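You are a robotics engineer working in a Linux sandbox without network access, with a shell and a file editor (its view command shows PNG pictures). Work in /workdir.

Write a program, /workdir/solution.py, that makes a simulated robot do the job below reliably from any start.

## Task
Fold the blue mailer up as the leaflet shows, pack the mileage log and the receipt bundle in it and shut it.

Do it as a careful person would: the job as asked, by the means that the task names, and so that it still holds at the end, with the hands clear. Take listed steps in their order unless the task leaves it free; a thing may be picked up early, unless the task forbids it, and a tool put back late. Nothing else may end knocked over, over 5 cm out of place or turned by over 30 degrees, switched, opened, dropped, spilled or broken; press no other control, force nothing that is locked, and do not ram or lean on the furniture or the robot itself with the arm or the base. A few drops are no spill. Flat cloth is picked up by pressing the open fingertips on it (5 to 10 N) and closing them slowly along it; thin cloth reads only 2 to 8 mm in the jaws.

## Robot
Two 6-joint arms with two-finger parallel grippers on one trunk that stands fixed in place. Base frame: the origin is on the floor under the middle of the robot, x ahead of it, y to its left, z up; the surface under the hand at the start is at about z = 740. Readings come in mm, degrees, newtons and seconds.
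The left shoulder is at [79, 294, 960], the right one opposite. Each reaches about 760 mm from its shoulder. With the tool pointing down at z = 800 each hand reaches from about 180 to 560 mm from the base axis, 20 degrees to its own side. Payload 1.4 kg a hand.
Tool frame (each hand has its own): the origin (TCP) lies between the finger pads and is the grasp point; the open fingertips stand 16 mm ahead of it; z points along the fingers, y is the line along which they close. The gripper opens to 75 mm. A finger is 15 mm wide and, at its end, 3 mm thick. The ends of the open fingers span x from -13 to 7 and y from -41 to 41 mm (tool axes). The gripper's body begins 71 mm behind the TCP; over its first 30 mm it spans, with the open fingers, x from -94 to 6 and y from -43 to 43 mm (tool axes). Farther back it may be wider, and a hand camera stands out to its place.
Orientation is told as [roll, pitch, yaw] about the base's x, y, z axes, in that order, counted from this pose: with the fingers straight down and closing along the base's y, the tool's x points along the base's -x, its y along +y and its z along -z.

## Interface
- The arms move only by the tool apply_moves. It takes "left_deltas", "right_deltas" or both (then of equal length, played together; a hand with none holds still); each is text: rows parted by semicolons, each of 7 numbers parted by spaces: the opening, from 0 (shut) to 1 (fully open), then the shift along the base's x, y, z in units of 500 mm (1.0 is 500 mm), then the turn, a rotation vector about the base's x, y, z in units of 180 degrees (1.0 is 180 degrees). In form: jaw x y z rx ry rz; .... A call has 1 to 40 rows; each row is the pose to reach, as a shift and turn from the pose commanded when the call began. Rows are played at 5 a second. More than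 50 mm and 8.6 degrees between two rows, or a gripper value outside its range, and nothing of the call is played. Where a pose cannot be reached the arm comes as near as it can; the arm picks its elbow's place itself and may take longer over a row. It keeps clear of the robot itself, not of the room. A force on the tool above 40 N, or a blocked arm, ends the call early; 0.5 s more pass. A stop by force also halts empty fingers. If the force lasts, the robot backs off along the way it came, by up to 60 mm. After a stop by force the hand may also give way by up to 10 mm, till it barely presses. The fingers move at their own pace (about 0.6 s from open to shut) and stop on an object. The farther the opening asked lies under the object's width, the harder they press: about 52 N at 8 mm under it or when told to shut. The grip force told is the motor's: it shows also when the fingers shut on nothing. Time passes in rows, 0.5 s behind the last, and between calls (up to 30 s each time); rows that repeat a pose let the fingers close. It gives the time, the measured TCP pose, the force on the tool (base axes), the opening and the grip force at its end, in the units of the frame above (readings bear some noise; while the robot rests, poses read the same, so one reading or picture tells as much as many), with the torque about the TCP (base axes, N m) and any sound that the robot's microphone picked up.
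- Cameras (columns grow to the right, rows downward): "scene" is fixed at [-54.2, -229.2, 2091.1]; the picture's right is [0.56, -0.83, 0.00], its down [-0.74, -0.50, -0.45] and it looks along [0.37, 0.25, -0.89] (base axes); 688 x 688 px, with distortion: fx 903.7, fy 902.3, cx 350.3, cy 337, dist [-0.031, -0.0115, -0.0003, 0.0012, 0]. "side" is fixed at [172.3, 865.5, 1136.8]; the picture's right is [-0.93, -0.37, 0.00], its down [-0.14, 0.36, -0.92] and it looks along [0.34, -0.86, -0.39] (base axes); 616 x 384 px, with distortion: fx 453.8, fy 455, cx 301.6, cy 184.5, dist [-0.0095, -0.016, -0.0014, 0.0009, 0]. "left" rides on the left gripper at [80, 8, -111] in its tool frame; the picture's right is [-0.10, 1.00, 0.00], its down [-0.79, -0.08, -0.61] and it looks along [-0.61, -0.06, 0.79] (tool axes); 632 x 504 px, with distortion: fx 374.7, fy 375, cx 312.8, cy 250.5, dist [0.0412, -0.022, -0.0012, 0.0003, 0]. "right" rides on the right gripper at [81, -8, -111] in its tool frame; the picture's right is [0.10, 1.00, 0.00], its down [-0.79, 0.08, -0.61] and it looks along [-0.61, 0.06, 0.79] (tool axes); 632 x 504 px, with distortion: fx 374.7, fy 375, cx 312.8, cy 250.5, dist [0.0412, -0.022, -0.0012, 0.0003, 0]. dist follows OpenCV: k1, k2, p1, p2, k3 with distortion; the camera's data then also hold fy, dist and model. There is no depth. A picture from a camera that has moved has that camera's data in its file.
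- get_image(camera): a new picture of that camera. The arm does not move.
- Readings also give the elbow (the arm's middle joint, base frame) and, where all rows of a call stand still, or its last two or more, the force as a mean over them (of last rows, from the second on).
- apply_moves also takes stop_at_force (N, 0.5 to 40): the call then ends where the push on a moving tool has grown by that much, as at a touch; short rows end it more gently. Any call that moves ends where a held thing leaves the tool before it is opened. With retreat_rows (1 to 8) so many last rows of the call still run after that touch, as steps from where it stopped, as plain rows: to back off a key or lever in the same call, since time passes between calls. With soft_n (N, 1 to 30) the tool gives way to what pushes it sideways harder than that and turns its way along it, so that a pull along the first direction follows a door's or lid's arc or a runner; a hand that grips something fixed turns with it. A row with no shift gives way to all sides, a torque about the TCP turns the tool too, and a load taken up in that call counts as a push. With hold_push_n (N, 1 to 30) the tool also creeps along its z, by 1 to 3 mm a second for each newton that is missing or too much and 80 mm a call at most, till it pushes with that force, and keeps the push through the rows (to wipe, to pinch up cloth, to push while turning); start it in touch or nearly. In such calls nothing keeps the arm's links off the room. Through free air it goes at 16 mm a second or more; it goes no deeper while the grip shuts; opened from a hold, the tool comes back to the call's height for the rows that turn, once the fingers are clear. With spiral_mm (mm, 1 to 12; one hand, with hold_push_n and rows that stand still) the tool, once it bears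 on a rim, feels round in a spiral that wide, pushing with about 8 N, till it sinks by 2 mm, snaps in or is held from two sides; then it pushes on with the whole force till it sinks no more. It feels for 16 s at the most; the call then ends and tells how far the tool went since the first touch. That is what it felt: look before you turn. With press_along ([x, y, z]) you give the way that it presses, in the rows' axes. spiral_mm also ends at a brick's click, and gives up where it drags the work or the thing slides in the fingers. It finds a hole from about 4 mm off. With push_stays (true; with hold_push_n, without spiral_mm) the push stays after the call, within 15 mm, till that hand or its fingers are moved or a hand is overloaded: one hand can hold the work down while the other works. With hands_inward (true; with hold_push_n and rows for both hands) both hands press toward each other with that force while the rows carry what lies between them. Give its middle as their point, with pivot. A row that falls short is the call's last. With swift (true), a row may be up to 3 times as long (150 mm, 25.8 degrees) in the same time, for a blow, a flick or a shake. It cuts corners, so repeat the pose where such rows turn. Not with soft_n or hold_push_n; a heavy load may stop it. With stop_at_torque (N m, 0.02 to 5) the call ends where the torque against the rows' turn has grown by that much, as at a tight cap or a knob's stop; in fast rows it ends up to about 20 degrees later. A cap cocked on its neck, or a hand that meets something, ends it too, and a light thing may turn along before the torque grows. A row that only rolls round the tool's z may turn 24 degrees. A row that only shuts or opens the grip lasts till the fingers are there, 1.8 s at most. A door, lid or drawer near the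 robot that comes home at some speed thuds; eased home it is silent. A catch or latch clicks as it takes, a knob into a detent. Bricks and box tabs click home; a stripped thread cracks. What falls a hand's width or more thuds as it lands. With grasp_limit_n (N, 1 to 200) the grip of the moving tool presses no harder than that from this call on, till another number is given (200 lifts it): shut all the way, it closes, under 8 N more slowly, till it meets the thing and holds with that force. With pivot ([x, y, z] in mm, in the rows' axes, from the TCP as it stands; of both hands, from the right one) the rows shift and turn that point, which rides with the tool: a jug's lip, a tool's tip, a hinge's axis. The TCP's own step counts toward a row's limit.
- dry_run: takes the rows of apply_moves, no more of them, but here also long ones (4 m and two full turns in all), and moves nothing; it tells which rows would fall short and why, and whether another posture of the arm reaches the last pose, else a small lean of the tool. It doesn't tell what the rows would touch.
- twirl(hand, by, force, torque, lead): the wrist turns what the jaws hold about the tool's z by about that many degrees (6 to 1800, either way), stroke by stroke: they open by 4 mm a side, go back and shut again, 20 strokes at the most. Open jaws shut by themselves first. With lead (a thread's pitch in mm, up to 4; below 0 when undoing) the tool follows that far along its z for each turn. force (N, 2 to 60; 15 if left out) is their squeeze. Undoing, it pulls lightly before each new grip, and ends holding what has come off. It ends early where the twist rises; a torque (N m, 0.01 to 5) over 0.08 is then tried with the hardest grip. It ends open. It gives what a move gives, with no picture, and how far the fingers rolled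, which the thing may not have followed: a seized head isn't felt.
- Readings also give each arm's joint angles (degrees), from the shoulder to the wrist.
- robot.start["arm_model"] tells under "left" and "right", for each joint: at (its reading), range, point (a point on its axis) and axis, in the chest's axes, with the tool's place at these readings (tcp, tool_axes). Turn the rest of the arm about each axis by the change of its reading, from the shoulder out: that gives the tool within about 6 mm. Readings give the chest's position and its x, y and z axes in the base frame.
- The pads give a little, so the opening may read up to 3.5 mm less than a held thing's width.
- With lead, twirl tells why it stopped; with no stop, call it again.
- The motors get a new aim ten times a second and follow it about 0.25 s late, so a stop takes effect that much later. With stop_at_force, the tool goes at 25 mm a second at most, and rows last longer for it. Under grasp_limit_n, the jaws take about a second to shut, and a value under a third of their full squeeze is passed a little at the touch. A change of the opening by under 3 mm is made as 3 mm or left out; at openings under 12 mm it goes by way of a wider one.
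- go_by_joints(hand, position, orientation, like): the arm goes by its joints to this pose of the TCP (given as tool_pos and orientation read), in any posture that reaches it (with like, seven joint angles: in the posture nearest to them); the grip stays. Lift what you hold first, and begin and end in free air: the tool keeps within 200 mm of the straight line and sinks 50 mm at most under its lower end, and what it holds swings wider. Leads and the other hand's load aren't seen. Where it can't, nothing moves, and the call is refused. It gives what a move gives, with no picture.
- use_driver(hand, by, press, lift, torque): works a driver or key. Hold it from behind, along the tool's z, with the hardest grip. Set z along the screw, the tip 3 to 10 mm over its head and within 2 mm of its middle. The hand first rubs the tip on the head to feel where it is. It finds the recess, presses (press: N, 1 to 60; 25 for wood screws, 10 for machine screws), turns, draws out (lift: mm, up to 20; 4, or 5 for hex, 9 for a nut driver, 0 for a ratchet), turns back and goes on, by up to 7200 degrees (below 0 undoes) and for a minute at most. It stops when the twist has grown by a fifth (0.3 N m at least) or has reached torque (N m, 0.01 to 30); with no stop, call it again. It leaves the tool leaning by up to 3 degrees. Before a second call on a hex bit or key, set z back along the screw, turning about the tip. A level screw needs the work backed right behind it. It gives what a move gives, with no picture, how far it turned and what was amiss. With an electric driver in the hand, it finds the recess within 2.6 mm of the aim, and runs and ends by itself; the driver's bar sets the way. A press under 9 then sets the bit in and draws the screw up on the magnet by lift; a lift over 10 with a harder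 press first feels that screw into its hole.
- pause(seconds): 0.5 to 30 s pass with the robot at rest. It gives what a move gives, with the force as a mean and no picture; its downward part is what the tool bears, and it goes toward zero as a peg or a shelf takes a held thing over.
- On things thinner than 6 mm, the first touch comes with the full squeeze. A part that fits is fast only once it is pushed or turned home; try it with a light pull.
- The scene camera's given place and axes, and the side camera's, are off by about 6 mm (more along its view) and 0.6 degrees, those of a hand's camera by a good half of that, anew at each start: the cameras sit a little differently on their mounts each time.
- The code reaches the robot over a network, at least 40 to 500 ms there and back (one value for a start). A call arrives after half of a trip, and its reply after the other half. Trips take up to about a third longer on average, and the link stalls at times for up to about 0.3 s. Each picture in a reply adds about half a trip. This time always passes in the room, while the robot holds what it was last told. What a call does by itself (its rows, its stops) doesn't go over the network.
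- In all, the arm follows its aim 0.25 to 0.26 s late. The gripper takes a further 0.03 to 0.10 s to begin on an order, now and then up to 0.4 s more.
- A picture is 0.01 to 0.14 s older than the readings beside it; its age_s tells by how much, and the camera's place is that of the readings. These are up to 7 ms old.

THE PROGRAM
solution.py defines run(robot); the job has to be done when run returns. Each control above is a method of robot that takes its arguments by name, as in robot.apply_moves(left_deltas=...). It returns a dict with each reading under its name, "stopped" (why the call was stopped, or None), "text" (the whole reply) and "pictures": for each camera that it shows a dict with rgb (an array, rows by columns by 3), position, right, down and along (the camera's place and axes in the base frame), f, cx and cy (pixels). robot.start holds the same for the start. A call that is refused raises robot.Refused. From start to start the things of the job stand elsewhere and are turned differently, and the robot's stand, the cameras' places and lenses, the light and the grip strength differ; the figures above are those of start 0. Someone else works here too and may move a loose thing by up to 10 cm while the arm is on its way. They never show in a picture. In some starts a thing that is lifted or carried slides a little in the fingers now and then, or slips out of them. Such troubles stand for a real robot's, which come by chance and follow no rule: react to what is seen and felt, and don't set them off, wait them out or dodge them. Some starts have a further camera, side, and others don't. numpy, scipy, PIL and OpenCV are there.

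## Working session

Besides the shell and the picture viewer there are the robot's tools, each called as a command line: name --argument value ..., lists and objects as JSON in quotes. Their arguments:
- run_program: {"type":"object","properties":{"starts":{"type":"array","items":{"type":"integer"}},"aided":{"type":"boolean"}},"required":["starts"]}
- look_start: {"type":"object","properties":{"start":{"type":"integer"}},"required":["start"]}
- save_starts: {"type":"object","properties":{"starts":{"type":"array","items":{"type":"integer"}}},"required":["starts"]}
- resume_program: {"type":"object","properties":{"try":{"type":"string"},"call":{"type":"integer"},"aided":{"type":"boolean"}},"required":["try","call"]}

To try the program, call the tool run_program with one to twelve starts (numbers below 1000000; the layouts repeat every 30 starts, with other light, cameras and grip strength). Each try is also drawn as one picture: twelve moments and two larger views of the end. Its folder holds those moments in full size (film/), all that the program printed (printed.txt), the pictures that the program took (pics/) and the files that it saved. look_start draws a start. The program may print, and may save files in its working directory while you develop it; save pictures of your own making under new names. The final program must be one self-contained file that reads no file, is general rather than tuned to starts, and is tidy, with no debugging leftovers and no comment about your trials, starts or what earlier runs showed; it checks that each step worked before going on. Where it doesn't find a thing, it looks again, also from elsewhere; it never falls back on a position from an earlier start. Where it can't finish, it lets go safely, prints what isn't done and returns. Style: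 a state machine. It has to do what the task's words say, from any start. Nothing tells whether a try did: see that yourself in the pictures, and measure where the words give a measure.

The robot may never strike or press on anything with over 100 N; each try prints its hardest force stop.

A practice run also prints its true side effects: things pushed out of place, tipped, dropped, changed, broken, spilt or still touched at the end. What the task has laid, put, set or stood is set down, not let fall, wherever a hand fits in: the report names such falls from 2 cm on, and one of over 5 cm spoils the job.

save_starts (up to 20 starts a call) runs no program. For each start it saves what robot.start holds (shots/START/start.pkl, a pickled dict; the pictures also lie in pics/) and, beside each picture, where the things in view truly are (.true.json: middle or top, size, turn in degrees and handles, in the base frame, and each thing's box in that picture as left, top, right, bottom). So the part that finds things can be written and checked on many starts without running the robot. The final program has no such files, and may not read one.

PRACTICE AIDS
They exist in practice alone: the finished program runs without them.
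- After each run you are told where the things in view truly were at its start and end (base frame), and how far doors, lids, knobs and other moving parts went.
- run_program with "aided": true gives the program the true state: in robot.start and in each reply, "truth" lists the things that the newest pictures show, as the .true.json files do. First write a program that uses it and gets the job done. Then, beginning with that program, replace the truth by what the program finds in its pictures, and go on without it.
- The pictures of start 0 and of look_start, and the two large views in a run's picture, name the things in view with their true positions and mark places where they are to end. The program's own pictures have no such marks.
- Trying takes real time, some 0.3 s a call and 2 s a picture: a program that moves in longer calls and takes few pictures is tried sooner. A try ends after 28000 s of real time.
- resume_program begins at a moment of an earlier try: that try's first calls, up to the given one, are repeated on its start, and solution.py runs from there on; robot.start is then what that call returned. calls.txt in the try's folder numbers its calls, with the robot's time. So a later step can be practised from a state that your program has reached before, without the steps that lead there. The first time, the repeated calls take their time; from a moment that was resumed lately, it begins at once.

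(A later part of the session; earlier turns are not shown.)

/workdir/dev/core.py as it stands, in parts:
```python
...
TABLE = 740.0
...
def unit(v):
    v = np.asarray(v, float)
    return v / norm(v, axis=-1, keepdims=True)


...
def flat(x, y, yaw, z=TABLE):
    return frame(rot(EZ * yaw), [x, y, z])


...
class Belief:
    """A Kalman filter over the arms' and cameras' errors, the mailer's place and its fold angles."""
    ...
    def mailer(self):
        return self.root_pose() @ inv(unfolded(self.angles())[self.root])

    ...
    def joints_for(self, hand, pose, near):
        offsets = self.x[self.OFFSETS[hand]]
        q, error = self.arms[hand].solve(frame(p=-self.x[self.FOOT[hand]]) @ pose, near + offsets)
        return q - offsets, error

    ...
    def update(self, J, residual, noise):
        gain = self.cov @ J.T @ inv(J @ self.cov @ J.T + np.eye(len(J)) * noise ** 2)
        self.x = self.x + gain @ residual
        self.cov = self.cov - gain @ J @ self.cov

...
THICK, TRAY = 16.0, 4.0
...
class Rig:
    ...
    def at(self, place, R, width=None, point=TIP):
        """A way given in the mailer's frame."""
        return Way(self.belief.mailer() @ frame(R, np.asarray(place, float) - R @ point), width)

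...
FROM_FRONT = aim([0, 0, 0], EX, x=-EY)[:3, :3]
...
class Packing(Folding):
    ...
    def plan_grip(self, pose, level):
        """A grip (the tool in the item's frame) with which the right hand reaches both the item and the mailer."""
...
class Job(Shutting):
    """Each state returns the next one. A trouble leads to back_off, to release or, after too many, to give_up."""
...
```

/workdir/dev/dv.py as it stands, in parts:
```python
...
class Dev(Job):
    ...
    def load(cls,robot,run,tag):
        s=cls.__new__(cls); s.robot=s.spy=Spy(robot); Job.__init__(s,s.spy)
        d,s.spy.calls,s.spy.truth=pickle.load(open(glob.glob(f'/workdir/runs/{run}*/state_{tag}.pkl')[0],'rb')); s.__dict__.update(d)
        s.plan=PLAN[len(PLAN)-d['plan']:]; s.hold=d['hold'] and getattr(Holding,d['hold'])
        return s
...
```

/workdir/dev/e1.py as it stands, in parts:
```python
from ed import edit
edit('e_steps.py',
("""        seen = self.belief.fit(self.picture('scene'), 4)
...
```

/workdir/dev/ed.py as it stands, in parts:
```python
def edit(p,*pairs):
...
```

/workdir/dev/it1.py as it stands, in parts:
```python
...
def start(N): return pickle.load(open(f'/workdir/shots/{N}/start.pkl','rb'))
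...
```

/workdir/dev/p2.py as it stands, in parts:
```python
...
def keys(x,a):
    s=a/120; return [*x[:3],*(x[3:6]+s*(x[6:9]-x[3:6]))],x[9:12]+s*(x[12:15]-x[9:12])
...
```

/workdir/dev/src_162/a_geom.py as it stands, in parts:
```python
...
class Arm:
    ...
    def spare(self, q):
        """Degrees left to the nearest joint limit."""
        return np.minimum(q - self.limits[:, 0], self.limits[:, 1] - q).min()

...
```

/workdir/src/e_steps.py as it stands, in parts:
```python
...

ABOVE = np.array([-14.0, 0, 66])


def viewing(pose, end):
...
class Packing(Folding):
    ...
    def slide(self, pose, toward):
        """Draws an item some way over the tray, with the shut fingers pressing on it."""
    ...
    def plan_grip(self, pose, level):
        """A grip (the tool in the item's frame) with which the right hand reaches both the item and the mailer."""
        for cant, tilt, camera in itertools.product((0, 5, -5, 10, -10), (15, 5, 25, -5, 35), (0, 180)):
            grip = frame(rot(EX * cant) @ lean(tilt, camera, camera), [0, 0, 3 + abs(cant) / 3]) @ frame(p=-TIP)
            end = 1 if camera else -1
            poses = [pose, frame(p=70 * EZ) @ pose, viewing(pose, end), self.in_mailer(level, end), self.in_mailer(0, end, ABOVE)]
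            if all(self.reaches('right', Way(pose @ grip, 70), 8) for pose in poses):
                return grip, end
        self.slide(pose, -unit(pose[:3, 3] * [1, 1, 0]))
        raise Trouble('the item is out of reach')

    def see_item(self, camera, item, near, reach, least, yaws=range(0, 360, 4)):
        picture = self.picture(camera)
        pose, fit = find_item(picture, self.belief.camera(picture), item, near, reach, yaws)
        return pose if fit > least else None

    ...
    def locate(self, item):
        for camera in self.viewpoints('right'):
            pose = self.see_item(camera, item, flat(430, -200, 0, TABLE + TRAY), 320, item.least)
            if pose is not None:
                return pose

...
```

```bash
cd /workdir; cat src/d_rig.py; cat src/c_witems.py
```

```text
# ---------------------------------------------------------------- the robot

FULL_WIDTH = 75.0
# pose: where the tool truly is to be; width: the opening in mm; loads: pairs of a force that it exerts and where.
Way = namedtuple('Way', 'pose width loads', defaults=(None, ()))
# What the motors are told.
Order = namedtuple('Order', 'pose width joints')


def rows_between(a, b, step, turn):
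    count = max(1, math.ceil(max(np.max(np.divide(apart(a[hand].pose, b[hand].pose), [step, turn])) for hand in a) - 1e-6))
    return [{hand: Order(between(a[hand].pose, b[hand].pose, s), *(u + s * (v - u) for u, v in zip(a[hand][1:], b[hand][1:])))
             for hand in a} for s in np.arange(1, count + 1) / count]


def row_text(start, order):
    shift, turn = order.pose[:3, 3] - start.pose[:3, 3], rotvec(order.pose[:3, :3] @ start.pose[:3, :3].T)
    return ' '.join(f'{v:.6f}' for v in (np.clip(order.width / FULL_WIDTH, 0, 1), *shift / 500, *turn / 180))


def aim(place, z, x=None, y=None, at=TIP):
    """Tool pose with its point `at` on a place, pointing along z, its x or y as near as can be to the one given."""
    z = unit(z)
    y = unit(np.cross(z, x if y is None else np.cross(y, z)))
    R = np.array([np.cross(y, z), y, z]).T
    return frame(R, np.asarray(place, float) - R @ at)


def lean(tilt, toward, camera):
    """A hand with the fingers down and its camera toward one heading, then tilted toward another."""
    upright = aim([0, 0, 0], -EZ, x=[cos(camera), sin(camera), 0])[:3, :3]
    return rot(tilt * np.array([-sin(toward), cos(toward), 0])) @ upright


def pad(finger, width):
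    """The end of one finger's pad in the tool's frame."""
    return TIP + [0, finger * width / 2, 0]


def shifted(way, by):
    return way._replace(pose=frame(p=by) @ way.pose, loads=())


def raised(way, height):
    return shifted(way, height * EZ)


def drawn_back(way, length):
    return shifted(way, -length * way.pose[:3, 2])


def pressing(way, force):
    return way._replace(loads=[(np.asarray(force, float), TIP)])


def thrusting(way, force):
    return pressing(way, force * way.pose[:3, 2])


def grid(*ranges, step=20):
    axes = [np.linspace(a, b, 1 + math.ceil((b - a) / step)) for a, b in ranges]
    return np.stack(np.meshgrid(*axes), -1).reshape(-1, len(ranges))


TRUNK = np.vstack([grid((160, 160), (-440, 440), (790, 850)), grid((60, 160), (-440, 440), (850, 850))])


@functools.cache
def hand_planes(width):
    return [np.unique(ConvexHull(hull).equations.round(4), axis=0) for hull in hand_hulls(width)]


@functools.cache
def hand_points(width):
    return np.vstack([a + (b - a) * s for hull in hand_hulls(width) for a in hull for b in hull
                      for s in (0, 0.25, 0.5)]).round()[::2]


@functools.cache
def finger_points(width):
    return np.vstack([np.linspace(a, b, 50) for hull in hand_hulls(width)[:2] for a, b in itertools.combinations(hull, 2)])


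def hand_gap(pose, width, points):
    """How far a hand stays from a cloud of points."""
    local = put(inv(pose), points)
    local = local[np.abs(local - [0, 0, -90]).max(1) < 190]
    return min((local @ planes[:, :3].T + planes[:, 3]).max(1).min(initial=90) for planes in hand_planes(round(width)))


class Rig:
    """Moves the hands to true poses and keeps the belief up to date."""

    def __init__(self, robot):
        self.robot, self.reading = robot, robot.start
        chest = np.array(robot.start['chest position'], float).round()
        self.arms = {hand: Arm(robot.start['arm_model'][hand], chest) for hand in HANDS}
        self.belief = Belief(self.arms)
        self.holder = None  # the hand that grips the mailer
        self.hold = None  # the method that gave it its hold
        self.held = None  # where the mailer is in that hand, unless it stands on the table
        self.load = None  # what the right hand has picked up to pack
        self.room = np.zeros((0, 3))  # points of what stands behind the work
        self.clicks, self.clicks_before, self.put_in = 0, {}, set()
        self.told = {hand: Order(self.read_pose(hand), FULL_WIDTH, self.joints(hand)) for hand in HANDS}
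        self.goal = {hand: Way(self.tool(hand), FULL_WIDTH) for hand in HANDS}
        self.astray = set(HANDS)  # hands whose commanded pose is only roughly known

    def listen(self, reply):
        self.clicks += sum(line.count('click') for line in reply['text'].splitlines() if line.startswith('heard'))
        return reply

    def read_pose(self, hand):
        return frame(from_rpy(self.reading[hand + '_orientation']), self.reading[hand + '_tool_pos'])

    def joints(self, hand):
        return self.arms[hand].solve(self.read_pose(hand), np.array(self.reading[hand + '_joint angles'])[JOINTS])[0]

    def width(self, hand):
        return self.reading[hand + '_width']

    def tool(self, hand):
        return self.belief.tool(hand, self.joints(hand))

    def order_for(self, hand, way, last):
        """What to command so that the soft arm comes to lie as the way asks."""
        q, error = self.belief.joints_for(hand, way.pose, last.joints)
        if error > 2 or self.arms[hand].spare(q) < 1:
            raise Trouble(f'the {hand} hand cannot reach {way.pose[:3, 3].round()}')
        q = q + sum(self.arms[hand].give(q, force, at) for force, at in way.loads)
        return Order(self.arms[hand].forward(q), last.width if way.width is None else way.width, q)

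    def halfway(self, hand, a, b):
        """Midway between two orders, turned the way round that the wrist allows."""
        q = (a.joints + b.joints) / 2
        return Order(frame(self.arms[hand].forward(q)[:3, :3], (a.pose[:3, 3] + b.pose[:3, 3]) / 2), (a.width + b.width) / 2, q)

    def move(self, step=12, turn=5, hold=0, **paths):
        """Takes one hand or both through lists of ways, by at most `step` mm and `turn` degrees a row."""
        orders = [{hand: self.told[hand] for hand in paths}]
        for i in range(max(map(len, paths.values()))):
            last = orders[-1]
            order = {hand: self.order_for(hand, ways[min(i, len(ways) - 1)], last[hand]) for hand, ways in paths.items()}
            if max(np.abs(order[hand].joints - last[hand].joints).max() for hand in paths) > 90:
                orders.append({hand: self.halfway(hand, last[hand], order[hand]) for hand in paths})
            orders.append(order)
        for hand, ways in paths.items():
            self.goal[hand] = ways[-1]._replace(width=orders[-1][hand].width)
        rows = [row for a, b in zip(orders, orders[1:]) for row in rows_between(a, b, step, turn)] + orders[-1:] * hold
        hitches = 0
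        while rows:
            played, why = self.play(rows[:40])
            rows = rows[played:]
            if why:
                hitches += 1
                trouble = self.trouble_with(why, paths, hitches)
                if trouble:
                    self.goal.update({hand: Way(self.tool(hand), self.told[hand].width) for hand in paths})
                    raise trouble
                for hand in set(HANDS) - set(paths):
                    if self.goal[hand].loads:
                        self.move(**{hand: [self.goal[hand]]})
                rows = rows_between({hand: self.told[hand] for hand in paths}, rows[0], 12, 5) + rows[1:]

    def trouble_with(self, why, moving, hitches):
        """Nothing is amiss if card slid out of fingers that only push it, or if the resting hand felt a jolt."""
        named = re.search(r'\((\w+) hand\)', why)
        hand, slipped = named and named[1], 'left the tool' in why
        if slipped and self.load and hand == 'right':
            self.load = None
            return Trouble('the load slipped out of the fingers')
        if slipped and hand == self.holder:
            self.carry_with(None)
            return Lost('the mailer slipped out of the fingers')
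        if hitches > 8 or not slipped and hand in (None, *moving):
            return Trouble(f'a move was cut short: {why}')

    def play(self, rows):
        """One call. Returns how many rows are done and why it stopped, if it did."""
        rest = {hand: self.measured(hand) for hand in HANDS}
        self.reading = self.listen(self.robot.apply_moves(**{
            hand + '_deltas': ';'.join(row_text(self.told[hand], row[hand]) for row in rows) for hand in rows[0]}))
        self.told.update(rows[-1])
        if self.held is not None:
            self.belief.put_root(self.tool(self.holder) @ self.held)
        why, done = self.reading['stopped'], len(rows)
        if why:
            # A stop sets the aim of both hands to where they are.
            row = re.search(r'row (\d+)', why)
            done = min(done, int(row[1]) if row else 1) - 1
            self.told.update({hand: self.measured(hand)._replace(width=rows[done][hand].width) if hand in rows[0]
                              else rest[hand] for hand in HANDS})
            self.astray = set(HANDS)
        elif 'out of reach' in self.reading['text']:
            # A row that falls short is the call's last.
            short = re.findall(r'row (\d+):.*short by ([\d.]+) mm and ([\d.]+) deg', self.reading['text'])
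            done, *miss = np.array(short or [(done, 99, 99)], float).max(0).astype(int)
            self.told.update({hand: order._replace(joints=self.joints(hand)) for hand, order in rows[done - 1].items()})
            self.astray |= set(rows[0])
            why = None if max(miss) < 6 else 'out of reach'
        return done, why

    def measured(self, hand):
        return Order(self.read_pose(hand), self.told[hand].width, self.joints(hand))

    def reaches(self, hand, way, spare=3):
        q, error = self.belief.joints_for(hand, way.pose, self.told[hand].joints)
        return error < 0.5 and self.arms[hand].spare(q) > spare and hand_gap(self.arms[hand].forward(q), way.width or 0, TRUNK) > 25

    def arm_points(self, hand, q):
        """Points along the forearm and the wrist."""
        joints = self.arms[hand].chain(q + self.belief.x[Belief.OFFSETS[hand]])[1]
        return np.vstack([np.linspace(joints[2], joints[3], 7), joints[4:]])

    def arm_hulls(self, hand):
        joints = self.arms[hand].chain(self.joints(hand) + self.belief.x[Belief.OFFSETS[hand]])[1]
        ball = unit([v for v in itertools.product((-1, 0, 1), repeat=3) if any(v)])
        balls = [joint + radius * ball for joint, radius in zip(joints, (45, 45, 50, 45, 45, 45))]
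        return [np.vstack(pair) for pair in zip(balls, balls[1:])] + [0.85 * joints[2] + 0.15 * joints[3] + 85 * ball]

    def route_gap(self, hand, route, width, things):
        """The least room that hand and arm have on the way, leaving out where it begins and ends."""
        other = OTHER[hand]
        beside = put(self.tool(other), hand_points(round(self.told[other].width)))
        other_arm, gaps = self.arm_points(other, self.told[other].joints), []
        for q in route:
            pose, arm = self.belief.tool(hand, q), self.arm_points(hand, q)
            gaps.append(min(hand_gap(pose, width, things), hand_gap(self.arms[hand].forward(q), width, TRUNK) - 16,
                            hand_gap(pose, width, beside) - 14, hand_gap(pose, width, other_arm) - 55,
                            put(pose, hand_points(round(width)))[:, 2].min() - TABLE,
                            cdist(arm, things).min() - 45, cdist(arm, beside).min() - 55, cdist(arm, other_arm).min() - 100))
        return np.min(np.array(gaps) - np.minimum(0, np.minimum(gaps[0], gaps[-1]) - 16))

    def card(self):
        return put(self.belief.mailer(), card_points(self.belief.angles()))

    def route(self, hand, way):
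        """Ways through the air that take an empty hand there, round whatever is in between."""
        here = self.goal[hand]._replace(loads=())
        way = way._replace(width=here.width if way.width is None else way.width, loads=())
        things = np.vstack([self.card(), self.room])
        outward = [0, SIDE[hand], 0.6]
        detours = [lambda w: w, lambda w: drawn_back(w, 70), lambda w: raised(w, 90),
                   lambda w: shifted(drawn_back(w, 40), np.multiply(outward, 100)), lambda w: raised(drawn_back(w, 70), 130)]
        pairs = sorted(itertools.product(range(len(detours)), repeat=2), key=sum)
        best = (-np.inf, None)
        for stops in ([[detours[a](here), detours[b](way)] for a, b in pairs]
                      + [[detours[a](here), self.parked(hand), detours[b](way)] for a, b in pairs]):
            route = [self.told[hand].joints]
            try:
                for stop in stops + [way]:
                    q = self.order_for(hand, stop, Order(None, 0, route[-1])).joints
                    route += list(np.linspace(route[-1], q, 1 + math.ceil(np.abs(q - route[-1]).max() / 5 - 0.01))[1:])
            except Trouble:
                continue
            gap = self.route_gap(hand, route, max(here.width, way.width), things)
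            if gap > best[0]:
                best = (gap, route)
            if gap > 14:
                break
        return [Way(self.belief.tool(hand, q), way.width) for q in best[1][1:]] + [way] if best[0] > 0 else []

    def go(self, hand, way):
        route = self.route(hand, way)
        if not route:
            raise Trouble(f'the {hand} hand finds no clear way to {way.pose[:3, 3].round()}')
        self.move(step=40, turn=8, **{hand: route})

    def go_any(self, hand, ways):
        """Goes to the first of the ways that can be reached."""
        for way in ways:
            if self.reaches(hand, way) and self.route(hand, way):
                return self.go(hand, way)
        raise Trouble(f'the {hand} hand finds no clear way to {ways[0].pose[:3, 3].round()}')

    def parked(self, hand):
        return Way(frame(lean(0, 0, 180 + SIDE[hand] * 30), [270, SIDE[hand] * 430, 950]))

    def park(self, *hands):
        for hand in hands:
            self.go(hand, self.parked(hand))
            if hand in self.astray:
                pose, _, q = self.told[hand]
                self.reading = self.robot.go_by_joints(hand=hand, position=pose[:3, 3].tolist(), orientation=to_rpy(pose),
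                                                       like=np.insert(q, 2, 0).tolist())
                self.astray.discard(hand)

    def at(self, place, R, width=None, point=TIP):
        """A way given in the mailer's frame."""
        return Way(self.belief.mailer() @ frame(R, np.asarray(place, float) - R @ point), width)

    def against(self, name, angle, spot, R, gap=0, angles=None):
        """The way in which shut fingers, turned as R in the mailer's frame, push a panel to an angle from outside.
        The spot is a point of the panel as it lies flat."""
        panel = unfolded({**self.belief.angles(), **(angles or {}), name: angle})[name]
        pose = frame(R, put(panel, [*spot, 0]) - R @ TIP)
        points = put(inv(panel) @ pose, finger_points(0))
        points = points[(panel_at(points) == NAMES.index(name)) & (points[:, 2] < 30)]
        first = points[points[:, 2].argmax()]
        pose = self.belief.mailer() @ frame(p=-panel[:3, 2] * (first[2] + gap)) @ pose
        lever = (first - PANELS[name].hinge) @ PANELS[name].out
        force = self.belief.mailer()[:3, :3] @ panel[:3, 2] * crease_moment(name, angle) / lever
        return Way(pose, 0, [] if gap else [(force, TIP)])

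    def carry(self, *poses, **pace):
        """Takes the held mailer through poses."""
        self.move(**pace, **{self.holder: [Way(pose @ inv(self.held)) for pose in poses]})

    def look(self, camera, guesses=(), reach=25):
        self.belief, seen = self.belief.after(self.picture(camera), reach, guesses)
        if seen.fails():
            raise Lost(f'the {camera} camera does not show the mailer where it should be')
        if self.held is not None:
            self.carry_with(self.holder)
        return seen

    def measure(self, camera, name, *angles):
        """Looks how far a crease is folded, with some angles in mind."""
        self.look(camera, [{name: angle} for angle in angles])

    def wait(self, seconds):
        self.reading = self.listen(self.robot.pause(seconds=seconds))

    def grip(self, hand, width):
        self.move(hold=3, **{hand: [self.goal[hand]._replace(width=width)]})

    def pinch(self, hand, least=1):
        self.grip(hand, 0)
        if self.width(hand) < least:
            raise Lost(f'the {hand} fingers have shut on nothing')

    def relax(self, hand):
        self.move(hold=1, **{hand: [self.goal[hand]._replace(loads=())]})

    def carry_with(self, hand, panel=None):
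        self.belief.hang_from(panel or self.belief.root)
        self.holder, self.held = hand, inv(self.tool(hand)) @ self.belief.root_pose() if hand else None

    def picture(self, camera):
        picture = Picture(camera, self.listen(self.robot.get_image(camera=camera))['pictures'][camera])
        if camera in HANDS:
            picture.mount = inv(self.read_pose(camera)) @ picture.pose
            picture.joints, picture.width = self.joints(camera), self.width(camera)
        back = inv(self.belief.camera(picture))
        for hand in HANDS:
            hulls = hand_hulls(self.width(hand))[:3 if hand == camera else None]
            picture.hide([put(back @ self.tool(hand), hull) for hull in hulls], 15 if camera in HANDS else 7)
        picture.hide([put(back, TRUNK)], 21 if camera in HANDS else 3)
        if camera == 'scene':
            picture.hide([put(back, hull) for hand in HANDS for hull in self.arm_hulls(hand)], 3)
        return picture


# ---------------------------------------------------------------- the things to pack

THICK, TRAY = 16.0, 4.0
BRIGHT, GREEN, YELLOW = np.array([[1, 1, 1], [-3, 3, 0], [3, 0, -3]]) / 3
# least, least_packed: how well the marks must show outside and inside the mailer.
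# marks: (a colour that falls off across a line of the top face, by about how much, a point, the way across, half its length)
Item = namedtuple('Item', 'name breadth least least_packed marks')
ITEMS = [
    Item('mileage log', 52, 0.43, 0.28,
         [(GREEN, 0.3, (u, s * 26), (0, s), 16) for u in (-39, -6, 27) for s in (1, -1)]
         + [(GREEN, 0.3, (u, v), (np.sign(u), 0), 11) for u in (-55, 45) for v in (-13, 13)]
         + [(GREEN, 0.12, (u, v), (0, s), 10) for u, v, s in ((-32, -7, -1), (22, -7, -1), (-32, -15, 1), (22, -15, 1), (-5, 7, 1))]
         + [(GREEN, 0.12, (-5 + s * 14, 11), (-s, 0), 4) for s in (1, -1)]),
    Item('receipt bundle', 50, 0.55, 0.62,
         [(BRIGHT, 0.3, (u, s * 25), (0, s), 16) for u in (-33, 33) for s in (1, -1)]
         + [(BRIGHT, 0.3, (s * 50, v), (s, 0), 11) for v in (-13, 13) for s in (1, -1)]
         + [(YELLOW, 0.2, (s * 16, v), (s, 0), 11) for v in (-13, 13) for s in (1, -1)])]


def find_item(picture, camera, item, near, reach, yaws):
    """Best pose of an item's underside in the plane of a pose near it, and how well its marks show there (1 at best)."""
    step, border = max(2, reach / 80), 70
    n, m = int((reach + border) / step), int(border / step)
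    offsets = np.stack(np.meshgrid(*[np.arange(-n, n + 1) * step] * 2, [0], indexing='ij'), -1)[:, :, 0]
    seen = put(inv(camera) @ near, offsets + THICK * EZ)
    pixels = picture.project(seen)
    view = np.log(sample(cv2.GaussianBlur(picture.rgb, (0, 0), 0.8), pixels).astype(np.float32) + 12)
    view = np.dstack([view, picture.shows(pixels) & (seen[..., 2] > 20)]).astype(np.float32)
    best = (-np.inf, None)
    for yaw in yaws:
        turned = cv2.warpAffine(view, cv2.getRotationMatrix2D((n, n), -yaw, 1), view.shape[:2])
        score, means = 0, {}
        for colour, fall, point, across, half in item.marks:
            size = tuple(int((7 if c else 2 * half) / step) | 1 for c in across[::-1])
            if size not in means:
                means[size] = cv2.blur(turned, size)
            inner, outer = (means[size][m + i:i - m, m + j:j - m] for i, j in
                            np.round((np.array(point) + np.outer([-4, 4], across)) / step).astype(int))
            known = np.minimum(inner[..., 3], outer[..., 3]) > 0.9
            shown = np.tanh((inner - outer)[..., :3] @ colour.astype(np.float32) / fall)
            score = score + known * np.clip(2.5 * shown - 0.6, -0.8, shown.clip(0)) / len(item.marks)
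        i, j = np.unravel_index(score.argmax(), score.shape)
        if score[i, j] > best[0]:
            best = (score[i, j], near @ frame(rot(EZ * yaw)) @ frame(p=offsets[i + m, j + m]))
    return best[1], best[0]
```

```bash
cd /workdir; cat dev/pr.py; cat dev/t36.py; cat dev/t35.py | head -40; sed -n 1,80p dev/dv.py
```

```text
from dv import *
def tab(g,hand):
    T=g.spy.truth; a={n:T[n]['now'] for n in CREASES if n in T}; s=SIDE[hand]
    P=unfolded(a)[hand+' inner wall']; p=put(P,[0,s*(STRIP_END+3.5),1.5])
    f=lambda n:('%5.1f'%T[n]['now'] if n in T else '  ?  ')+(' ' if n in g.seen else '*')
    return 'fw %s bw %s ow %s wt %s iw %s'%tuple(f(n) for n in('front wall','back wall',hand+' outer wall',hand+' wall top',hand+' inner wall'))+' tab y %.1f z %.1f'%(s*p[1],p[2])
def show(g,tag,hand):
    g.seen=set()
    for c in('left','right'):
        g.peek(c); g.seen|=set(g.spy.fresh)
    B=g.belief.mailer(); r=g.reading
    print(f'{tag:9}',tab(g,hand),'| tip',put(inv(B)@g.tool(hand),TIP),'F',B[:3,:3].T@np.array(r.get(hand+'_mean force',r[hand+'_ft_force'])),'w',g.width(hand),'G',r[hand+'_gripper_force'])
def load(robot,*names):
    """finds the saved state whose time fits the resumed moment"""
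    best=None
    for f in sorted(sum((glob.glob(f'/workdir/runs/{n}*/state_*.pkl') for n in names),[])):
        d=pickle.load(open(f,'rb'))[0]
        e=abs(d['reading']['t']-robot.start['t'])+sum(norm(np.subtract(d['reading'][h+'_tool_pos'],robot.start.get(h+'_tool_pos',d['reading'][h+'_tool_pos']))) for h in HANDS)
        if best is None or e<best[0]: best=(e,f)
    run,tag=best[1].split('/')[-2],best[1].split('state_')[1][:-4]; print('loaded',run,tag,round(best[0],1))
    return Dev.load(robot,run,tag)
def watch(g,*cams):
    play=g.play
    def f(rows):
        r=play(rows); h=list(rows[0])
        g.snap(f"{sys._getframe(2).f_code.co_name}<{sys._getframe(3).f_code.co_name} {h} n={len(rows)} "+' '.join(f"{g.tool(k)[:3,3]} z{g.tool(k)[:3,2]} w{g.width(k)}" for k in h),*cams); return r
    g.play=f
from dv import *
import json
d,_,T=pickle.load(open('/workdir/runs/162_start91/state_pre_bundle.pkl','rb'))
g=Job.__new__(Job); g.__dict__.update(d); g.slide=lambda *a:None
seen=set()
for n in range(120,150):
    T=json.load(open(glob.glob(f'/workdir/shots/{n}/pics/*scene.true.json')[0]))
    T=T if isinstance(T,list) else T.get('things',T)
    for t in T:
        if t['name'] in('mileage log','receipt bundle'):
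            o=''
            for dx,dy in ((0,0),(-18,0),(18,0),(0,-18),(0,18)):
                try: g.plan_grip(flat(t['centre'][0]+dx,t['centre'][1]+dy,t['yaw'],TABLE+TRAY),0 if t['name'][0]=='m' else THICK); o+='.'
                except Trouble: o+='X'
            if 'X' in o: print(n%30,t['name'],t['centre'],t['yaw'],o)
from ov import *
ims=[]
for r,n in (('162_start74',65),('162_start74',64),('162_start83',68)):
    run=rdir(r); p,pic,b=load(run,n)
    g=Job.__new__(Job); g.arms=b.arms; g.belief=b; g.reading=p['read']
    im=np.ascontiguousarray(pic.rgb[...,::-1]); back=inv(b.camera(pic))
    for hand in HANDS:
        J=g.arms[hand].chain(g.joints(hand)+b.x[Belief.OFFSETS[hand]])[1]
        for i,j in enumerate(put(back,J)):
            u=pic.project(j).astype(int); cv2.putText(im,str(i),tuple(u),0,.7,(0,255,255),2)
            for rad,c in ((45,(0,0,255)),(90,(0,255,0))): cv2.circle(im,tuple(u),int(rad*pic.focal[0]/j[2]),c,1)
    print(p['cam'],p['position'],im.shape); ims.append(cv2.resize(im,(520,int(520*im.shape[0]/im.shape[1]))))
h=max(i.shape[0] for i in ims); cv2.imwrite('/workdir/pics/v.png',np.hstack([np.pad(i,((0,h-i.shape[0]),(0,0),(0,0))) for i in ims]))
from core import *
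import sys,pickle,os,time,glob,traceback
np.set_printoptions(precision=1,suppress=True,linewidth=200)
FAKE=False
def short(n): return ''.join(w[0] for w in n.split())
TAGS='bw fw lears lraise llock rears rraise rlock home log bundle rwing tuck lwing shut'.split()
class Spy:
    """logs truth and odd texts"""
    def __init__(s,robot): s.calls=0; s.robot=robot; s.Refused=robot.Refused; s.start=robot.start; s.truth={}; s.fresh=[]; s.take(robot.start,True)
    def take(s,r,quiet=False):
        if r.get('truth'):
            s.fresh=[t['name'].replace('blue mailer ','') for t in r['truth']]; s.truth.update(zip(s.fresh,r['truth']))
        if 'left_tool_pos' in r:
            s.r=r; extra=[l[:150].replace('; the commanded pose is now the measured one','').replace('the held thing left the tool','LEFT') for l in r['text'].split('\n') if l and not l.startswith(('t:','left_','right_','chest','left joints','right joints','stops so far'))]
            if extra and not quiet: print('   >>',r['t'],extra)
        elif 'heard' in str(r.get('text')): print('   >> (pic)',[l for l in r['text'].split('\n') if 'heard' in l])
        return r
    def __getattr__(s,n):
        f=getattr(s.robot,n)
        def call(**k):
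            s.calls+=1; return s.take(f(**k))
        return call
    def angles(s):
        m=s.truth.get('blue mailer')
        if not m: return ''
        return f"box {np.round(m['centre']).astype(int).tolist()} {m['yaw']+90:.0f} tilt {m['tilt']} "+' '.join(f"{short(n)}={s.truth[n]['now']:.0f}" for n in CREASES if n in s.fresh and abs(s.truth[n]['now'])>.9)
class Dev(Job):
    until=None
    def __init__(s,robot):
        s.n=0; s.spy=Spy(robot); super().__init__(s.spy)
    def dump(s,data,cam,tag,**more):
        s.n+=1
        pickle.dump(dict(data,cam=cam,tag=tag,read={k:v for k,v in s.reading.items() if k not in('pictures','truth','text')},truth=dict(s.spy.truth),fresh=s.spy.fresh,x=s.belief.x.copy(),cov=s.belief.cov.copy(),slack=s.belief.slack.copy(),anchor=s.belief.anchor.copy(),root=s.belief.root,**more),open(f'snap_{s.n:03d}_{cam}.pkl','wb'))
    def picture(s,camera,tag=''):
        pic=super().picture(camera)
        s.dump(dict(rgb=pic.rgb,position=pic.pose[:3,3],right=pic.pose[:3,0],down=pic.pose[:3,1],along=pic.pose[:3,2],f=pic.focal[0],fy=pic.focal[1],cx=pic.centre[0],cy=pic.centre[1],dist=pic.dist),camera,tag,hidden=np.packbits(pic.hidden),joints=pic.joints,mount=pic.mount,width=pic.width,own=True); return pic
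    def look(s,camera,*a,**k):
        seen=None
        try: seen=super().look(camera,*a,**k); return seen
        finally:
            B=s.belief.mailer(); T=s.spy.truth
            err=' '.join(f"{short(n)}{s.belief.angle(n)-T[n]['now']:+.0f}" for n in CREASES if n in s.spy.fresh and abs(s.belief.angle(n)-T[n]['now'])>7)
            print(f"  look {s.n} {camera} {seen.met if seen else '-'}/{seen.due if seen else '-'} at {put(B,[0,0,1.5])} {heading(B[:3,0]):.0f} tilt {np.degrees(np.arccos(min(1,B[2,2]))):.0f}",' '.join(f'{short(n)}={a:.0f}' for n,a in s.belief.angles().items() if abs(a)>2),'| TRUE',s.spy.angles(),'| ERR '+err if err else '')
    def snap(s,tag,*cams):
        for c in cams or('side',):
            try: s.dump(s.listen(s.spy.get_image(camera=c))['pictures'][c],c,tag)
            except s.robot.Refused: pass
        print(f"[{tag}] t={s.reading['t']:.0f}",s.spy.angles())
    def move(s,**k):
        super().move(**k)
        f=sys._getframe(1).f_code.co_name
        if not FAKE and (f=='flatten_wall' and k['step']==3 or f=='seat_tab' and k.get('step')==3):
            h=[h for h in HANDS if h in k][0]; r=s.reading
            print(f"  {f[:4]} {h} t={r['t']} cmd={s.told[h].width:.1f} w={s.width(h)} G={r[h+'_gripper_force']} Fz={r[h+'_ft_force'][2]} tip={s.tip_on_mailer(h)} clicks={s.clicks}")
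    def peek(s,cam='side'): s.listen(s.spy.get_image(camera=cam))
    def say(s,tag,*hands,at=TIP):
        o=''; B=s.belief.mailer()
        for h in hands: o+=f" | {h[0].upper()} tip {put(inv(B)@s.tool(h),at)} F {B[:3,:3].T@np.array(s.reading.get(h+'_mean force',s.reading[h+'_ft_force']))} w {s.width(h)}"
        print(f' {tag}',s.spy.angles(),o)
    def trust(s):
        for n in CREASES:
            if n in s.spy.truth: s.belief.expect(n,s.spy.truth[n]['now'],1)
    def tag(s): return TAGS[len(PLAN)-len(s.plan)] if s.plan else 'end'
    def work(s):
        tag=s.tag(); s.save('pre_'+tag)
        nxt=super().work(); s.snap(tag,'scene')
        return None if tag==s.until else nxt
    def search(s):
        nxt=super().search(); s.save('search_'+s.tag()); return nxt
    def react(s,state,trouble):
        print('!!',s.tag(),state.__name__,'>'.join(f.name for f in traceback.extract_tb(trouble.__traceback__)[1:]),'call',s.spy.calls,'snap',s.n+1)
        s.snap('TROUBLE','scene','left','right','side'); s.save(f'trouble{s.spy.calls}')
        return super().react(state,trouble)
    def save(s,tag):
        if os.path.exists(f'state_{tag}.pkl'): tag+=f'_{s.spy.calls}'
        d={k:v for k,v in s.__dict__.items() if k not in('robot','spy','until','setbacks') and not callable(v)}; d['reading']={k:v for k,v in s.reading.items() if k!='pictures'}
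        d['plan']=len(s.plan); d['hold']=s.hold and s.hold.__name__
        pickle.dump((d,s.spy.calls,s.spy.truth),open(f'state_{tag}.pkl','wb')); print('CP',tag,'call',s.spy.calls,'t',s.reading['t'])
    @classmethod
    def load(cls,robot,run,tag):
```

```bash
cd /workdir/dev; cat > t37.py <<'E'
from dv import *
import json
d,_,T=pickle.load(open('/workdir/runs/162_start91/state_pre_bundle.pkl','rb'))
g=Job.__new__(Job); g.__dict__.update(d); g.slide=lambda *a:None
print({k:(v['centre'],v['yaw']) for k,v in T.items() if k in('mileage log','receipt bundle')})
for yaw in (0,45,90,135):
  print('yaw',yaw)
  for y in (-60,-120,-180,-240,-300,-360):
    o=''
    for x in range(220,620,20):
        try: g.plan_grip(flat(x,y,yaw,TABLE+TRAY),THICK); o+='.'
        except Trouble: o+='X'
    print(y,o)
P=[]
for n in range(120,150):
    T=json.load(open(glob.glob(f'/workdir/shots/{n}/pics/*scene.true.json')[0]))
    T=T if isinstance(T,list) else T.get('things',T)
    print(n%30,[(t['name'][:3],np.round(t['centre'][:2]).astype(int).tolist(),round(t['yaw'])) for t in T if t['name'] in('mileage log','receipt bundle') or 'tray' in t['name']])
E
time python3 t37.py
```

```text
{'mileage log': ([355.0, 134.0, 751.0], -86.0), 'receipt bundle': ([266.0, -159.0, 752.0], -128.0)}
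yaw 0
-60 XXXX................
-120 XXXX................
-180 XXXX................
-240 XXXX................
-300 XXXX................
-360 XXXX................
yaw 45
-60 XXX.................
-120 XXX.................
-180 XXX.................
-240 XXX.................
-300 XXX.................
-360 XXX.................
yaw 90
-60 X...................
-120 X...................
-180 X...................
-240 X...................
-300 X...................
-360 X...................
yaw 135
-60 X...................
-120 XX..................
-180 XXX.................
-240 XXX.................
-300 XXX.................
-360 XXX.................
0 [('mil', [499, -200], -160), ('rec', [471, -104], -169)]
1 [('mil', [350, -213], -119), ('rec', [266, -159], -128)]
2 [('mil', [469, -384], -115), ('rec', [381, -336], -124)]
3 [('mil', [455, -292], -152), ('rec', [415, -201], -161)]
4 [('mil', [377, -315], 174), ('rec', [394, -216], 165), ('rec', [385, -266], 170)]
5 [('mil', [379, -169], -4), ('rec', [365, -268], -13), ('rec', [372, -219], -8)]
6 [('mil', [407, -218], 10), ('rec', [417, -318], 1), ('rec', [412, -268], 6)]
7 [('mil', [460, -196], -175), ('rec', [458, -96], 176)]
8 [('mil', [404, -377], -123), ('rec', [325, -316], -132)]
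9 [('mil', [305, -260], -172), ('rec', [298, -160], 179)]
10 [('mil', [364, -192], -113), ('rec', [274, -148], -122), ('rec', [319, -170], -117)]
11 [('mil', [468, -152], 28), ('rec', [508, -244], 19)]
12 [('mil', [505, -246], 102), ('rec', [605, -232], 93)]
13 [('mil', [427, -276], 10), ('rec', [438, -375], 1)]
14 [('mil', [301, -246], 58), ('rec', [382, -305], 49), ('rec', [341, -276], 54)]
15 [('mil', [395, -171], -111), ('rec', [304, -128], -120), ('rec', [350, -149], -115)]
16 [('mil', [396, -375], 102), ('rec', [495, -360], 93), ('rec', [446, -367], 98)]
17 [('mil', [271, -155], 58), ('rec', [351, -214], 49), ('rec', [311, -185], 54)]
18 [('mil', [384, -210], 105), ('rec', [483, -191], 96), ('rec', [433, -201], 101)]
19 [('mil', [266, -293], 123), ('rec', [353, -244], 114), ('rec', [310, -269], 119)]
20 [('mil', [447, -178], 111), ('rec', [543, -149], 102)]
21 [('mil', [419, -141], 174), ('rec', [437, -43], 164)]
22 [('mil', [375, -273], 90), ('rec', [475, -280], 81)]
23 [('mil', [300, -77], 20), ('rec', [327, -173], 11), ('rec', [314, -125], 16)]
24 [('mil', [322, -94], 3), ('rec', [320, -194], -6), ('rec', [321, -144], -1)]
25 [('mil', [391, -274], 5), ('rec', [393, -374], -4)]
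26 [('mil', [389, -369], -180), ('rec', [396, -269], 171), ('rec', [392, -319], 176)]
27 [('mil', [536, -284], -127), ('rec', [461, -219], -136)]
28 [('mil', [507, -163], 8), ('rec', [514, -263], -1)]
29 [('mil', [409, -328], -48), ('rec', [331, -390], -57), ('rec', [370, -359], -52)]
real	0m56.549s
user	0m54.580s
sys	0m0.112s
```

```bash
cd /workdir/dev; python3 - <<'E'
from ed import edit
edit('e_steps.py',
("(15, 5, 25, -5, 35), (0, 180))","(15, 5, 25, -5, 35, -15), (0, 180))"),
("        self.slide(pose, -unit(pose[:3, 3] * [1, 1, 0]))\n","        self.slide(pose, unit((HANDY[:3, 3] - pose[:3, 3]) * [1, 1, 0]))\n"),
("ABOVE = np.array([-14.0, 0, 66])\n","ABOVE = np.array([-14.0, 0, 66])\nHANDY = flat(430, -200, 0, TABLE + TRAY)  # the middle of what the right hand reaches\n"),
("self.see_item(camera, item, flat(430, -200, 0, TABLE + TRAY), 320, item.least)","self.see_item(camera, item, HANDY, 320, item.least)"))
E
python3 mk.py; sed -i 's/^P=\[\]/sys.exit()/; s/range(220,620,20)/range(220,340,10)/; s/(-60,-120,-180,-240,-300,-360)/(-80,-160,-300)/' t37.py; python3 t37.py; cd ..; grep -n -B3 -A12 '288' runs/162_start91/log.txt | grep -v '  flap' | cut -c1-260 | head -60
```

```text
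{'mileage log': ([355.0, 134.0, 751.0], -86.0), 'receipt bundle': ([266.0, -159.0, 752.0], -128.0)}
yaw 0
-80 XXXXXXX.....
-160 XXXXXXX.....
-300 XXXXXXX.....
yaw 45
-80 XXXXX.......
-160 XXXXX.......
-300 XXXXX.......
yaw 90
-80 X...........
-160 X...........
-300 X...........
yaw 135
-80 X...........
-160 XXXXX.......
-300 XXXXX.......
5-!! bw take_hold take_hold>hold_base>pinch_base>move>move>order_for call 33 snap 12
6-[TROUBLE] t=78 box [368, 134, 946] 55 tilt 6 
7-CP trouble37 call 37 t 78.4
8:Trouble in trying to fold up the back wall: the right hand cannot reach [288.  22. 946.]
9-CP search_bw_59 call 59 t 138.5
10-  look 21 scene 255/256 at [293.3 380.5 741.5] -29 tilt 0  | TRUE box [292, 381, 742] -29 tilt 0 llw=1 lwt=1 liw=1 
11-  look 22 left 79/91 at [293.5 380.7 741.5] -29 tilt 0  | TRUE box [292, 381, 742] -29 tilt 0 llw=1 lwt=1 liw=1 
12-  look 23 left 43/52 at [364.6 133.7 941.2] 55 tilt 3  | TRUE box [367, 135, 946] 55 tilt 6 llw=1 lwt=1 liw=1 
13-CP pre_bw call 76 t 181.2
14-  look 24 scene 203/249 at [ 400.4   22.5 1152.8] 87 tilt 63  | TRUE box [398, 23, 1153] 93 tilt 63 fw=-2 lfe=-1 lwt=1 liw=1 
15-  look 25 left 40/50 at [ 400.6   21.9 1153.8] 87 tilt 63  | TRUE box [398, 23, 1153] 93 tilt 63 fw=-2 lfe=-1 llw=1 lwt=1 
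16-   >> 209.9 ['stopped in row 2 (left hand): LEFT']
17-  look 26 scene 311/316 at [427.3  36.1 967.4] 43 tilt 42 bw=83 lbe=-29 rbe=-36 | TRUE box [425, 34, 973] 27 tilt 42 bw=82 lfe=-1 lbe=-35 llw=1 lwt=1 rbe=-35 
18-[bw] t=236 box [425, 34, 973] 27 tilt 42 bw=82 lfe=-1 lbe=-35 llw=1 lwt=1 rbe=-35
19-CP pre_fw call 101 t 236.2
20-  look 28 scene 311/316 at [424.6  38.1 969.1] 44 tilt 44 bw=83 lbe=-29 rbe=-36 | TRUE box [422, 36, 975] 26 tilt 44 bw=82 lfe=-1 lbe=-35 llw=1 lwt=1 rbe=-35 
```

```bash
cd /workdir/dev; head -8 ../runs/162_start91/log.txt | cut -c1-200; cat > t38.py <<'E'
from dv import *
fs=sorted(glob.glob('/workdir/runs/16[02]_start*/state_pre_bw.pkl')+glob.glob('/workdir/runs/159_start*/state_pre_bw.pkl'))+['/workdir/runs/162_start91/state_trouble37.pkl']
for f in fs:
    d,_,T=pickle.load(open(f,'rb'))
    g=Job.__new__(Job); g.__dict__.update(d)
    o=''
    B=g.belief.mailer()
    for place in ([-146,-170,140],[-130,-30,25],[-120,0,1.5],[-50,0,1.5],[-26,0,1.5]):
        w=g.at(place,FROM_FRONT,50)
        q,e=g.belief.joints_for('right',w.pose,g.told['right'].joints)
        o+=f' | {e:.1f} {g.arms["right"].spare(q):5.1f}'
        if place[0]==-120: qq=q
    print(f.split('/')[3],o,qq,g.belief.x[Belief.OFFSETS['right']])
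print([ (j['range']) for j in pickle.load(open('/workdir/shots/120/start.pkl','rb'))['arm_model']['right']['joints']] if 0 else g.arms['right'].__dict__.keys())
E
python3 t38.py; sed -n '/^class Arm/,$p' ../src/a_geom.py
```

```text
CP search_bw call 21 t 46.6
  look 9 scene 221/221 at [263.3 175.3 741.5] -11 tilt 0  | TRUE box [263, 173, 741] -11 tilt 0  
  look 10 left 90/91 at [264.5 174.8 741.5] -12 tilt 0  | TRUE box [263, 173, 741] -11 tilt 0  
  look 11 left 44/52 at [366.8 133.1 941.7] 55 tilt 3  | TRUE box [368, 134, 946] 55 tilt 6  
!! bw take_hold take_hold>hold_base>pinch_base>move>move>order_for call 33 snap 12
[TROUBLE] t=78 box [368, 134, 946] 55 tilt 6 
CP trouble37 call 37 t 78.4
Trouble in trying to fold up the back wall: the right hand cannot reach [288.  22. 946.]
159_start67  | 0.0  29.0 | 0.0  14.6 | 0.0  15.1 | 0.0  20.6 | 0.0  22.6 [ 62.7   9.8 159.9 -71.2  96.  -84.6] [ 1.1 -1.   1.3 -3.1  1.2 -3.5]
159_start68  | 0.0  25.2 | 0.0  14.6 | 0.0  15.6 | 0.0  20.8 | 0.0  23.0 [ 64.   14.  159.4 -72.1  99.5 -88.5] [ 1.  -2.6  2.9 -6.  -0.5  0.4]
159_start69  | 0.0  27.5 | 0.0  15.0 | 0.0  15.3 | 0.0  19.7 | 0.0  21.4 [ 63.2   6.3 159.7 -70.5  97.7 -85.2] [ 1.2 -0.6  1.8  0.2  0.5 -2.4]
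159_start70  | 0.0  28.7 | 0.0  15.4 | 0.0  15.9 | 0.0  21.4 | 0.0  23.5 [ 62.4  10.6 159.1 -70.3  95.4 -84.9] [ 1.4 -2.1  2.5 -4.1  2.5 -4.1]
159_start71  | 0.0  27.1 | 0.0  13.9 | 0.0  11.1 | 0.0  15.6 | 0.0  17.8 [ 63.5  10.5 160.3 -76.9  95.8 -86.7] [ 0.9 -0.2  1.3  0.4  2.1 -1.8]
159_start72  | 0.0  27.6 | 0.0  13.3 | 0.0  12.5 | 0.0  16.6 | 0.0  18.7 [ 66.1  10.4 160.9 -75.5  99.2 -85.8] [-0.8 -0.8  1.5 -0.6  0.3 -2.7]
159_start73  | 0.0  26.5 | 0.0  12.7 | 0.0  13.3 | 0.0  16.6 | 0.0  18.5 [ 64.8   8.  161.6 -74.7  97.6 -86.8] [ 0.1 -0.3  0.8  0.7  1.5 -0.7]
159_start75  | 0.0  27.9 | 0.0  11.4 | 0.0  12.1 | 0.0  15.6 | 0.0  17.4 [ 65.5   6.8 162.9 -75.6  95.9 -85.4] [ 0.6  0.4 -0.3  1.8  4.5 -2.4]
159_start76  | 0.0  21.9 | 0.0  12.2 | 0.0  11.9 | 0.0  16.3 | 0.0  18.4 [ 64.4  10.5 162.  -76.1  97.7 -91.7] [ 0.8 -0.5  0.5 -0.8  1.2  2.9]
159_start77  | 0.0  25.0 | 0.0  14.3 | 0.0  14.9 | 0.0  18.7 | 0.0  20.6 [ 63.8   9.3 160.1 -72.6  95.7 -88.3] [ 1.6 -1.6  2.3 -1.3  3.7  0.5]
159_start78  | 0.0  25.4 | 0.0  13.2 | 0.0  13.8 | 0.0  18.0 | 0.0  20.0 [ 64.1   9.4 161.2 -73.7  96.7 -87.7] [ 0.5 -0.7  1.2 -1.2  1.3 -0.4]
160_start160  | 0.0  29.3 | 0.0  13.0 | 0.0  13.8 | 0.0  19.7 | 0.0  21.8 [ 62.5  10.5 161.2 -72.4  96.3 -84.3] [ 1.9 -1.1  0.9 -3.4  2.4 -3.8]
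160_start67  | 0.0  29.4 | 0.0  14.5 | 0.0  15.2 | 0.0  20.5 | 0.0  22.5 [ 63.2   9.9 159.8 -71.4  96.9 -84.3] [ 1.1 -1.   1.3 -3.   1.2 -3.6]
160_start68  | 0.0  25.8 | 0.0  14.1 | 0.0  14.9 | 0.0  20.1 | 0.0  22.5 [ 64.2  14.  159.7 -73.1 100.2 -88.4] [ 1.  -2.2  2.4 -5.9 -0.6  0.4]
160_start72  | 0.0  27.9 | 0.0  13.5 | 0.0  12.4 | 0.0  16.6 | 0.0  18.7 [ 66.3  10.7 160.6 -75.6  99.3 -85.7] [-0.8 -0.9  1.7 -0.7  0.3 -2.7]
160_start79  | 0.0  23.4 | 0.0  16.6 | 0.0  16.6 | 0.0  20.2 | 0.0  22.2 [ 62.8  11.  157.8 -71.4  96.2 -89.8] [ 1.7 -2.3  3.9 -2.7  2.   1.8]
160_start80  | 0.0  27.6 | 0.0  13.2 | 0.0  12.8 | 0.0  15.7 | 0.0  17.5 [ 68.1   6.9 161.  -75.2 102.1 -85.5] [-0.7  0.1  0.7  2.8  0.2 -2.8]
160_start81  | 0.0  24.9 | 0.0  14.2 | 0.0  14.8 | 0.0  18.3 | 0.0  20.2 [ 64.6   9.2 160.2 -73.1  97.3 -88.1] [ 0.1 -0.6  1.6 -0.6  1.5  0.2]
160_start82  | 0.0  23.9 | 0.0  14.5 | 0.0  14.7 | 0.0  18.6 | 0.0  20.6 [ 64.1  11.4 159.7 -73.3  97.9 -89.4] [ 1.3 -2.2  2.7 -2.3  1.8  0.6]
160_start83  | 0.0  25.3 | 0.0  14.9 | 0.0  12.8 | 0.0  16.4 | 0.0  18.4 [ 64.8   9.7 159.4 -75.2  99.1 -88.2] [ 0.6 -1.3  2.6  0.7  0.3  0.9]
160_start84  | 0.0  26.6 | 0.0  12.9 | 0.0  13.6 | 0.0  18.9 | 0.0  20.6 [ 66.8   7.  161.4 -71.9 100.8 -86.2] [-0.2 -0.2  0.4 -0.   0.4 -0.8]
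160_start85  | 0.0  27.1 | 0.0  15.4 | 0.0  16.5 | 0.0  20.5 | 0.0  22.4 [ 64.5  10.1 158.5 -70.4  99.1 -85. ] [ 2.6 -1.8  2.9 -1.8  3.9  0.2]
162_start68  | 0.0  25.7 | 0.0  13.3 | 0.0   8.0 | 0.0  15.6 | 0.0  18.4 [ 62.3  19.7 160.  -80.   98.6 -89.2] [ 1.3 -2.4  2.6 -6.  -0.6  0.5]
162_start72  | 0.0  28.3 | 0.0  13.7 | 0.0  12.1 | 0.0  16.5 | 0.0  18.7 [ 65.7  11.1 160.4 -75.9  98.4 -85.4] [-0.8 -0.9  1.5 -0.6  0.4 -2.7]
162_start74  | 0.0  30.0 | 0.0  12.8 | 0.0  13.2 | 0.0  16.7 | 0.0  18.6 [ 66.7   8.8 161.2 -74.8  99.3 -83.1] [-0.  -0.5  1.6 -0.1  1.8 -3.4]
162_start83  | 0.0  25.4 | 0.0  14.6 | 0.0  11.6 | 0.0  15.7 | 0.0  17.7 [ 64.8  10.4 159.5 -76.4  99.1 -88.2] [ 0.5 -1.2  2.6  0.7  0.2  0.8]
162_start84  | 0.0  26.4 | 0.0  12.9 | 0.0  11.5 | 0.0  16.0 | 0.0  18.2 [ 65.9  10.3 161.1 -76.5  99.6 -87.7] [-0.3 -0.3  0.7 -0.3  0.3 -0.6]
162_start85  | 0.0  25.5 | 0.0  15.5 | 0.0  15.5 | 0.0  19.2 | 0.0  21.2 [ 62.3  10.9 158.8 -72.5  95.  -87.6] [ 2.6 -1.7  2.7 -1.7  3.9  0.1]
162_start86  | 0.0  27.3 | 0.0  13.9 | 0.0   7.1 | 0.0  12.7 | 0.0  15.1 [ 66.4  14.3 159.6 -80.9 101.8 -87. ] [ 0.1 -1.6  3.   0.5 -0.7 -0.8]
162_start87  | 0.0  26.2 | 0.0  14.1 | 0.0  14.6 | 0.0  19.2 | 0.0  21.1 [ 63.2   9.2 160.4 -72.2  96.6 -87. ] [ 0.8 -1.2  1.6 -1.6  1.  -1.2]
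162_start88  | 0.0  23.8 | 0.0  14.7 | 0.0  14.5 | 0.0  18.4 | 0.0  20.4 [ 65.6  10.2 159.6 -73.5  99.  -89.6] [-0.5 -1.2  2.2 -1.3 -0.   1.5]
162_start89  | 0.0  23.6 | 0.0  12.4 | 0.0   7.6 | 0.0  12.0 | 0.0  14.2 [ 68.4  10.3 161.6 -80.4 101.  -90. ] [-2.2 -0.1  1.2  3.2 -0.6  1.9]
162_start90  | 0.0  27.2 | 0.0  13.5 | 0.0  12.7 | 0.0  16.6 | 0.0  18.7 [ 65.5   9.4 160.7 -75.3  99.6 -86.4] [-0.1 -0.4  1.4 -0.1 -0.3 -1.5]
162_start91  | 0.0  23.0 | 0.0  11.4 | 0.0   2.2 | 0.0  10.2 | 0.0  13.1 [ 65.6  18.9 160.5 -85.8  98.5 -92.5] [ 0.1 -1.   2.2 -1.5  1.5  4.3]
162_start91  | 0.0  24.7 | 0.0   6.6 | 17.9   1.5 | 0.0   7.5 | 0.0  10.6 [ 65.2  21.2 160.9 -86.5  98.8 -91.8] [ 0.1 -1.   2.1 -1.5  1.6  4.3]
dict_keys(['at', 'limits', 'points', 'axes', 'tool'])
class Arm:
    """Kinematics of one arm as its motors read it."""

    def __init__(self, model, chest):
        self.at = np.array(model['at'], float)[JOINTS]
        self.limits = np.array(model['range'], float)[JOINTS]
        self.points = np.array(model['point'], float)[JOINTS] + chest
        self.axes = unit(np.array(model['axis'], float)[JOINTS])
        self.tool = frame(squared_up(np.array(model['tool_axes'], float).T), np.array(model['tcp']) + chest)

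    def chain(self, q):
        """Tool pose, and a point on and the direction of each joint's axis."""
        M, points, axes = np.eye(4), [], []
        for point, axis, turn in zip(self.points, self.axes, q - self.at):
            points.append(put(M, point))
            axes.append(M[:3, :3] @ axis)
            M = M @ about(point, axis * turn)
        return M @ self.tool, np.array(points), np.array(axes)

    def forward(self, q):
        return self.chain(q)[0]

    def solve(self, pose, near):
        """Joint angles for a pose, and what is left of the error."""
        best = self.descend(pose, near)
        for swing in (-60, 60):
            if best[1] > 0.5:
                best = min(best, self.descend(pose, np.array([near[0], 10, 120, swing, 45, 0])), key=lambda found: found[1])
        return best

    def descend(self, pose, q):
        for _ in range(40):
            M, points, axes = self.chain(q)
            error = np.r_[pose[:3, 3] - M[:3, 3], 200 * np.radians(rotvec(pose[:3, :3] @ M[:3, :3].T))]
            if np.abs(error).max() < 0.03:
                break
            J = np.vstack([np.cross(axes, M[:3, 3] - points).T, 200 * axes.T])
            step = np.degrees(np.linalg.solve(J.T @ J + 25 * np.eye(6), J.T @ error))
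            q = np.clip(q + step * min(1, 25 / np.abs(step).max()), *self.limits.T)
        return q, norm(error)

    def spare(self, q):
        """Degrees left to the nearest joint limit."""
        return np.minimum(q - self.limits[:, 0], self.limits[:, 1] - q).min()

    def give(self, q, force, at):
        """How far the soft joints give way while the tool's point `at` pushes with a force."""
        M, points, axes = self.chain(q)
        return np.degrees(np.cross(axes, put(M, at) - points) @ force / 1000 / SERVO_STIFFNESS)
```

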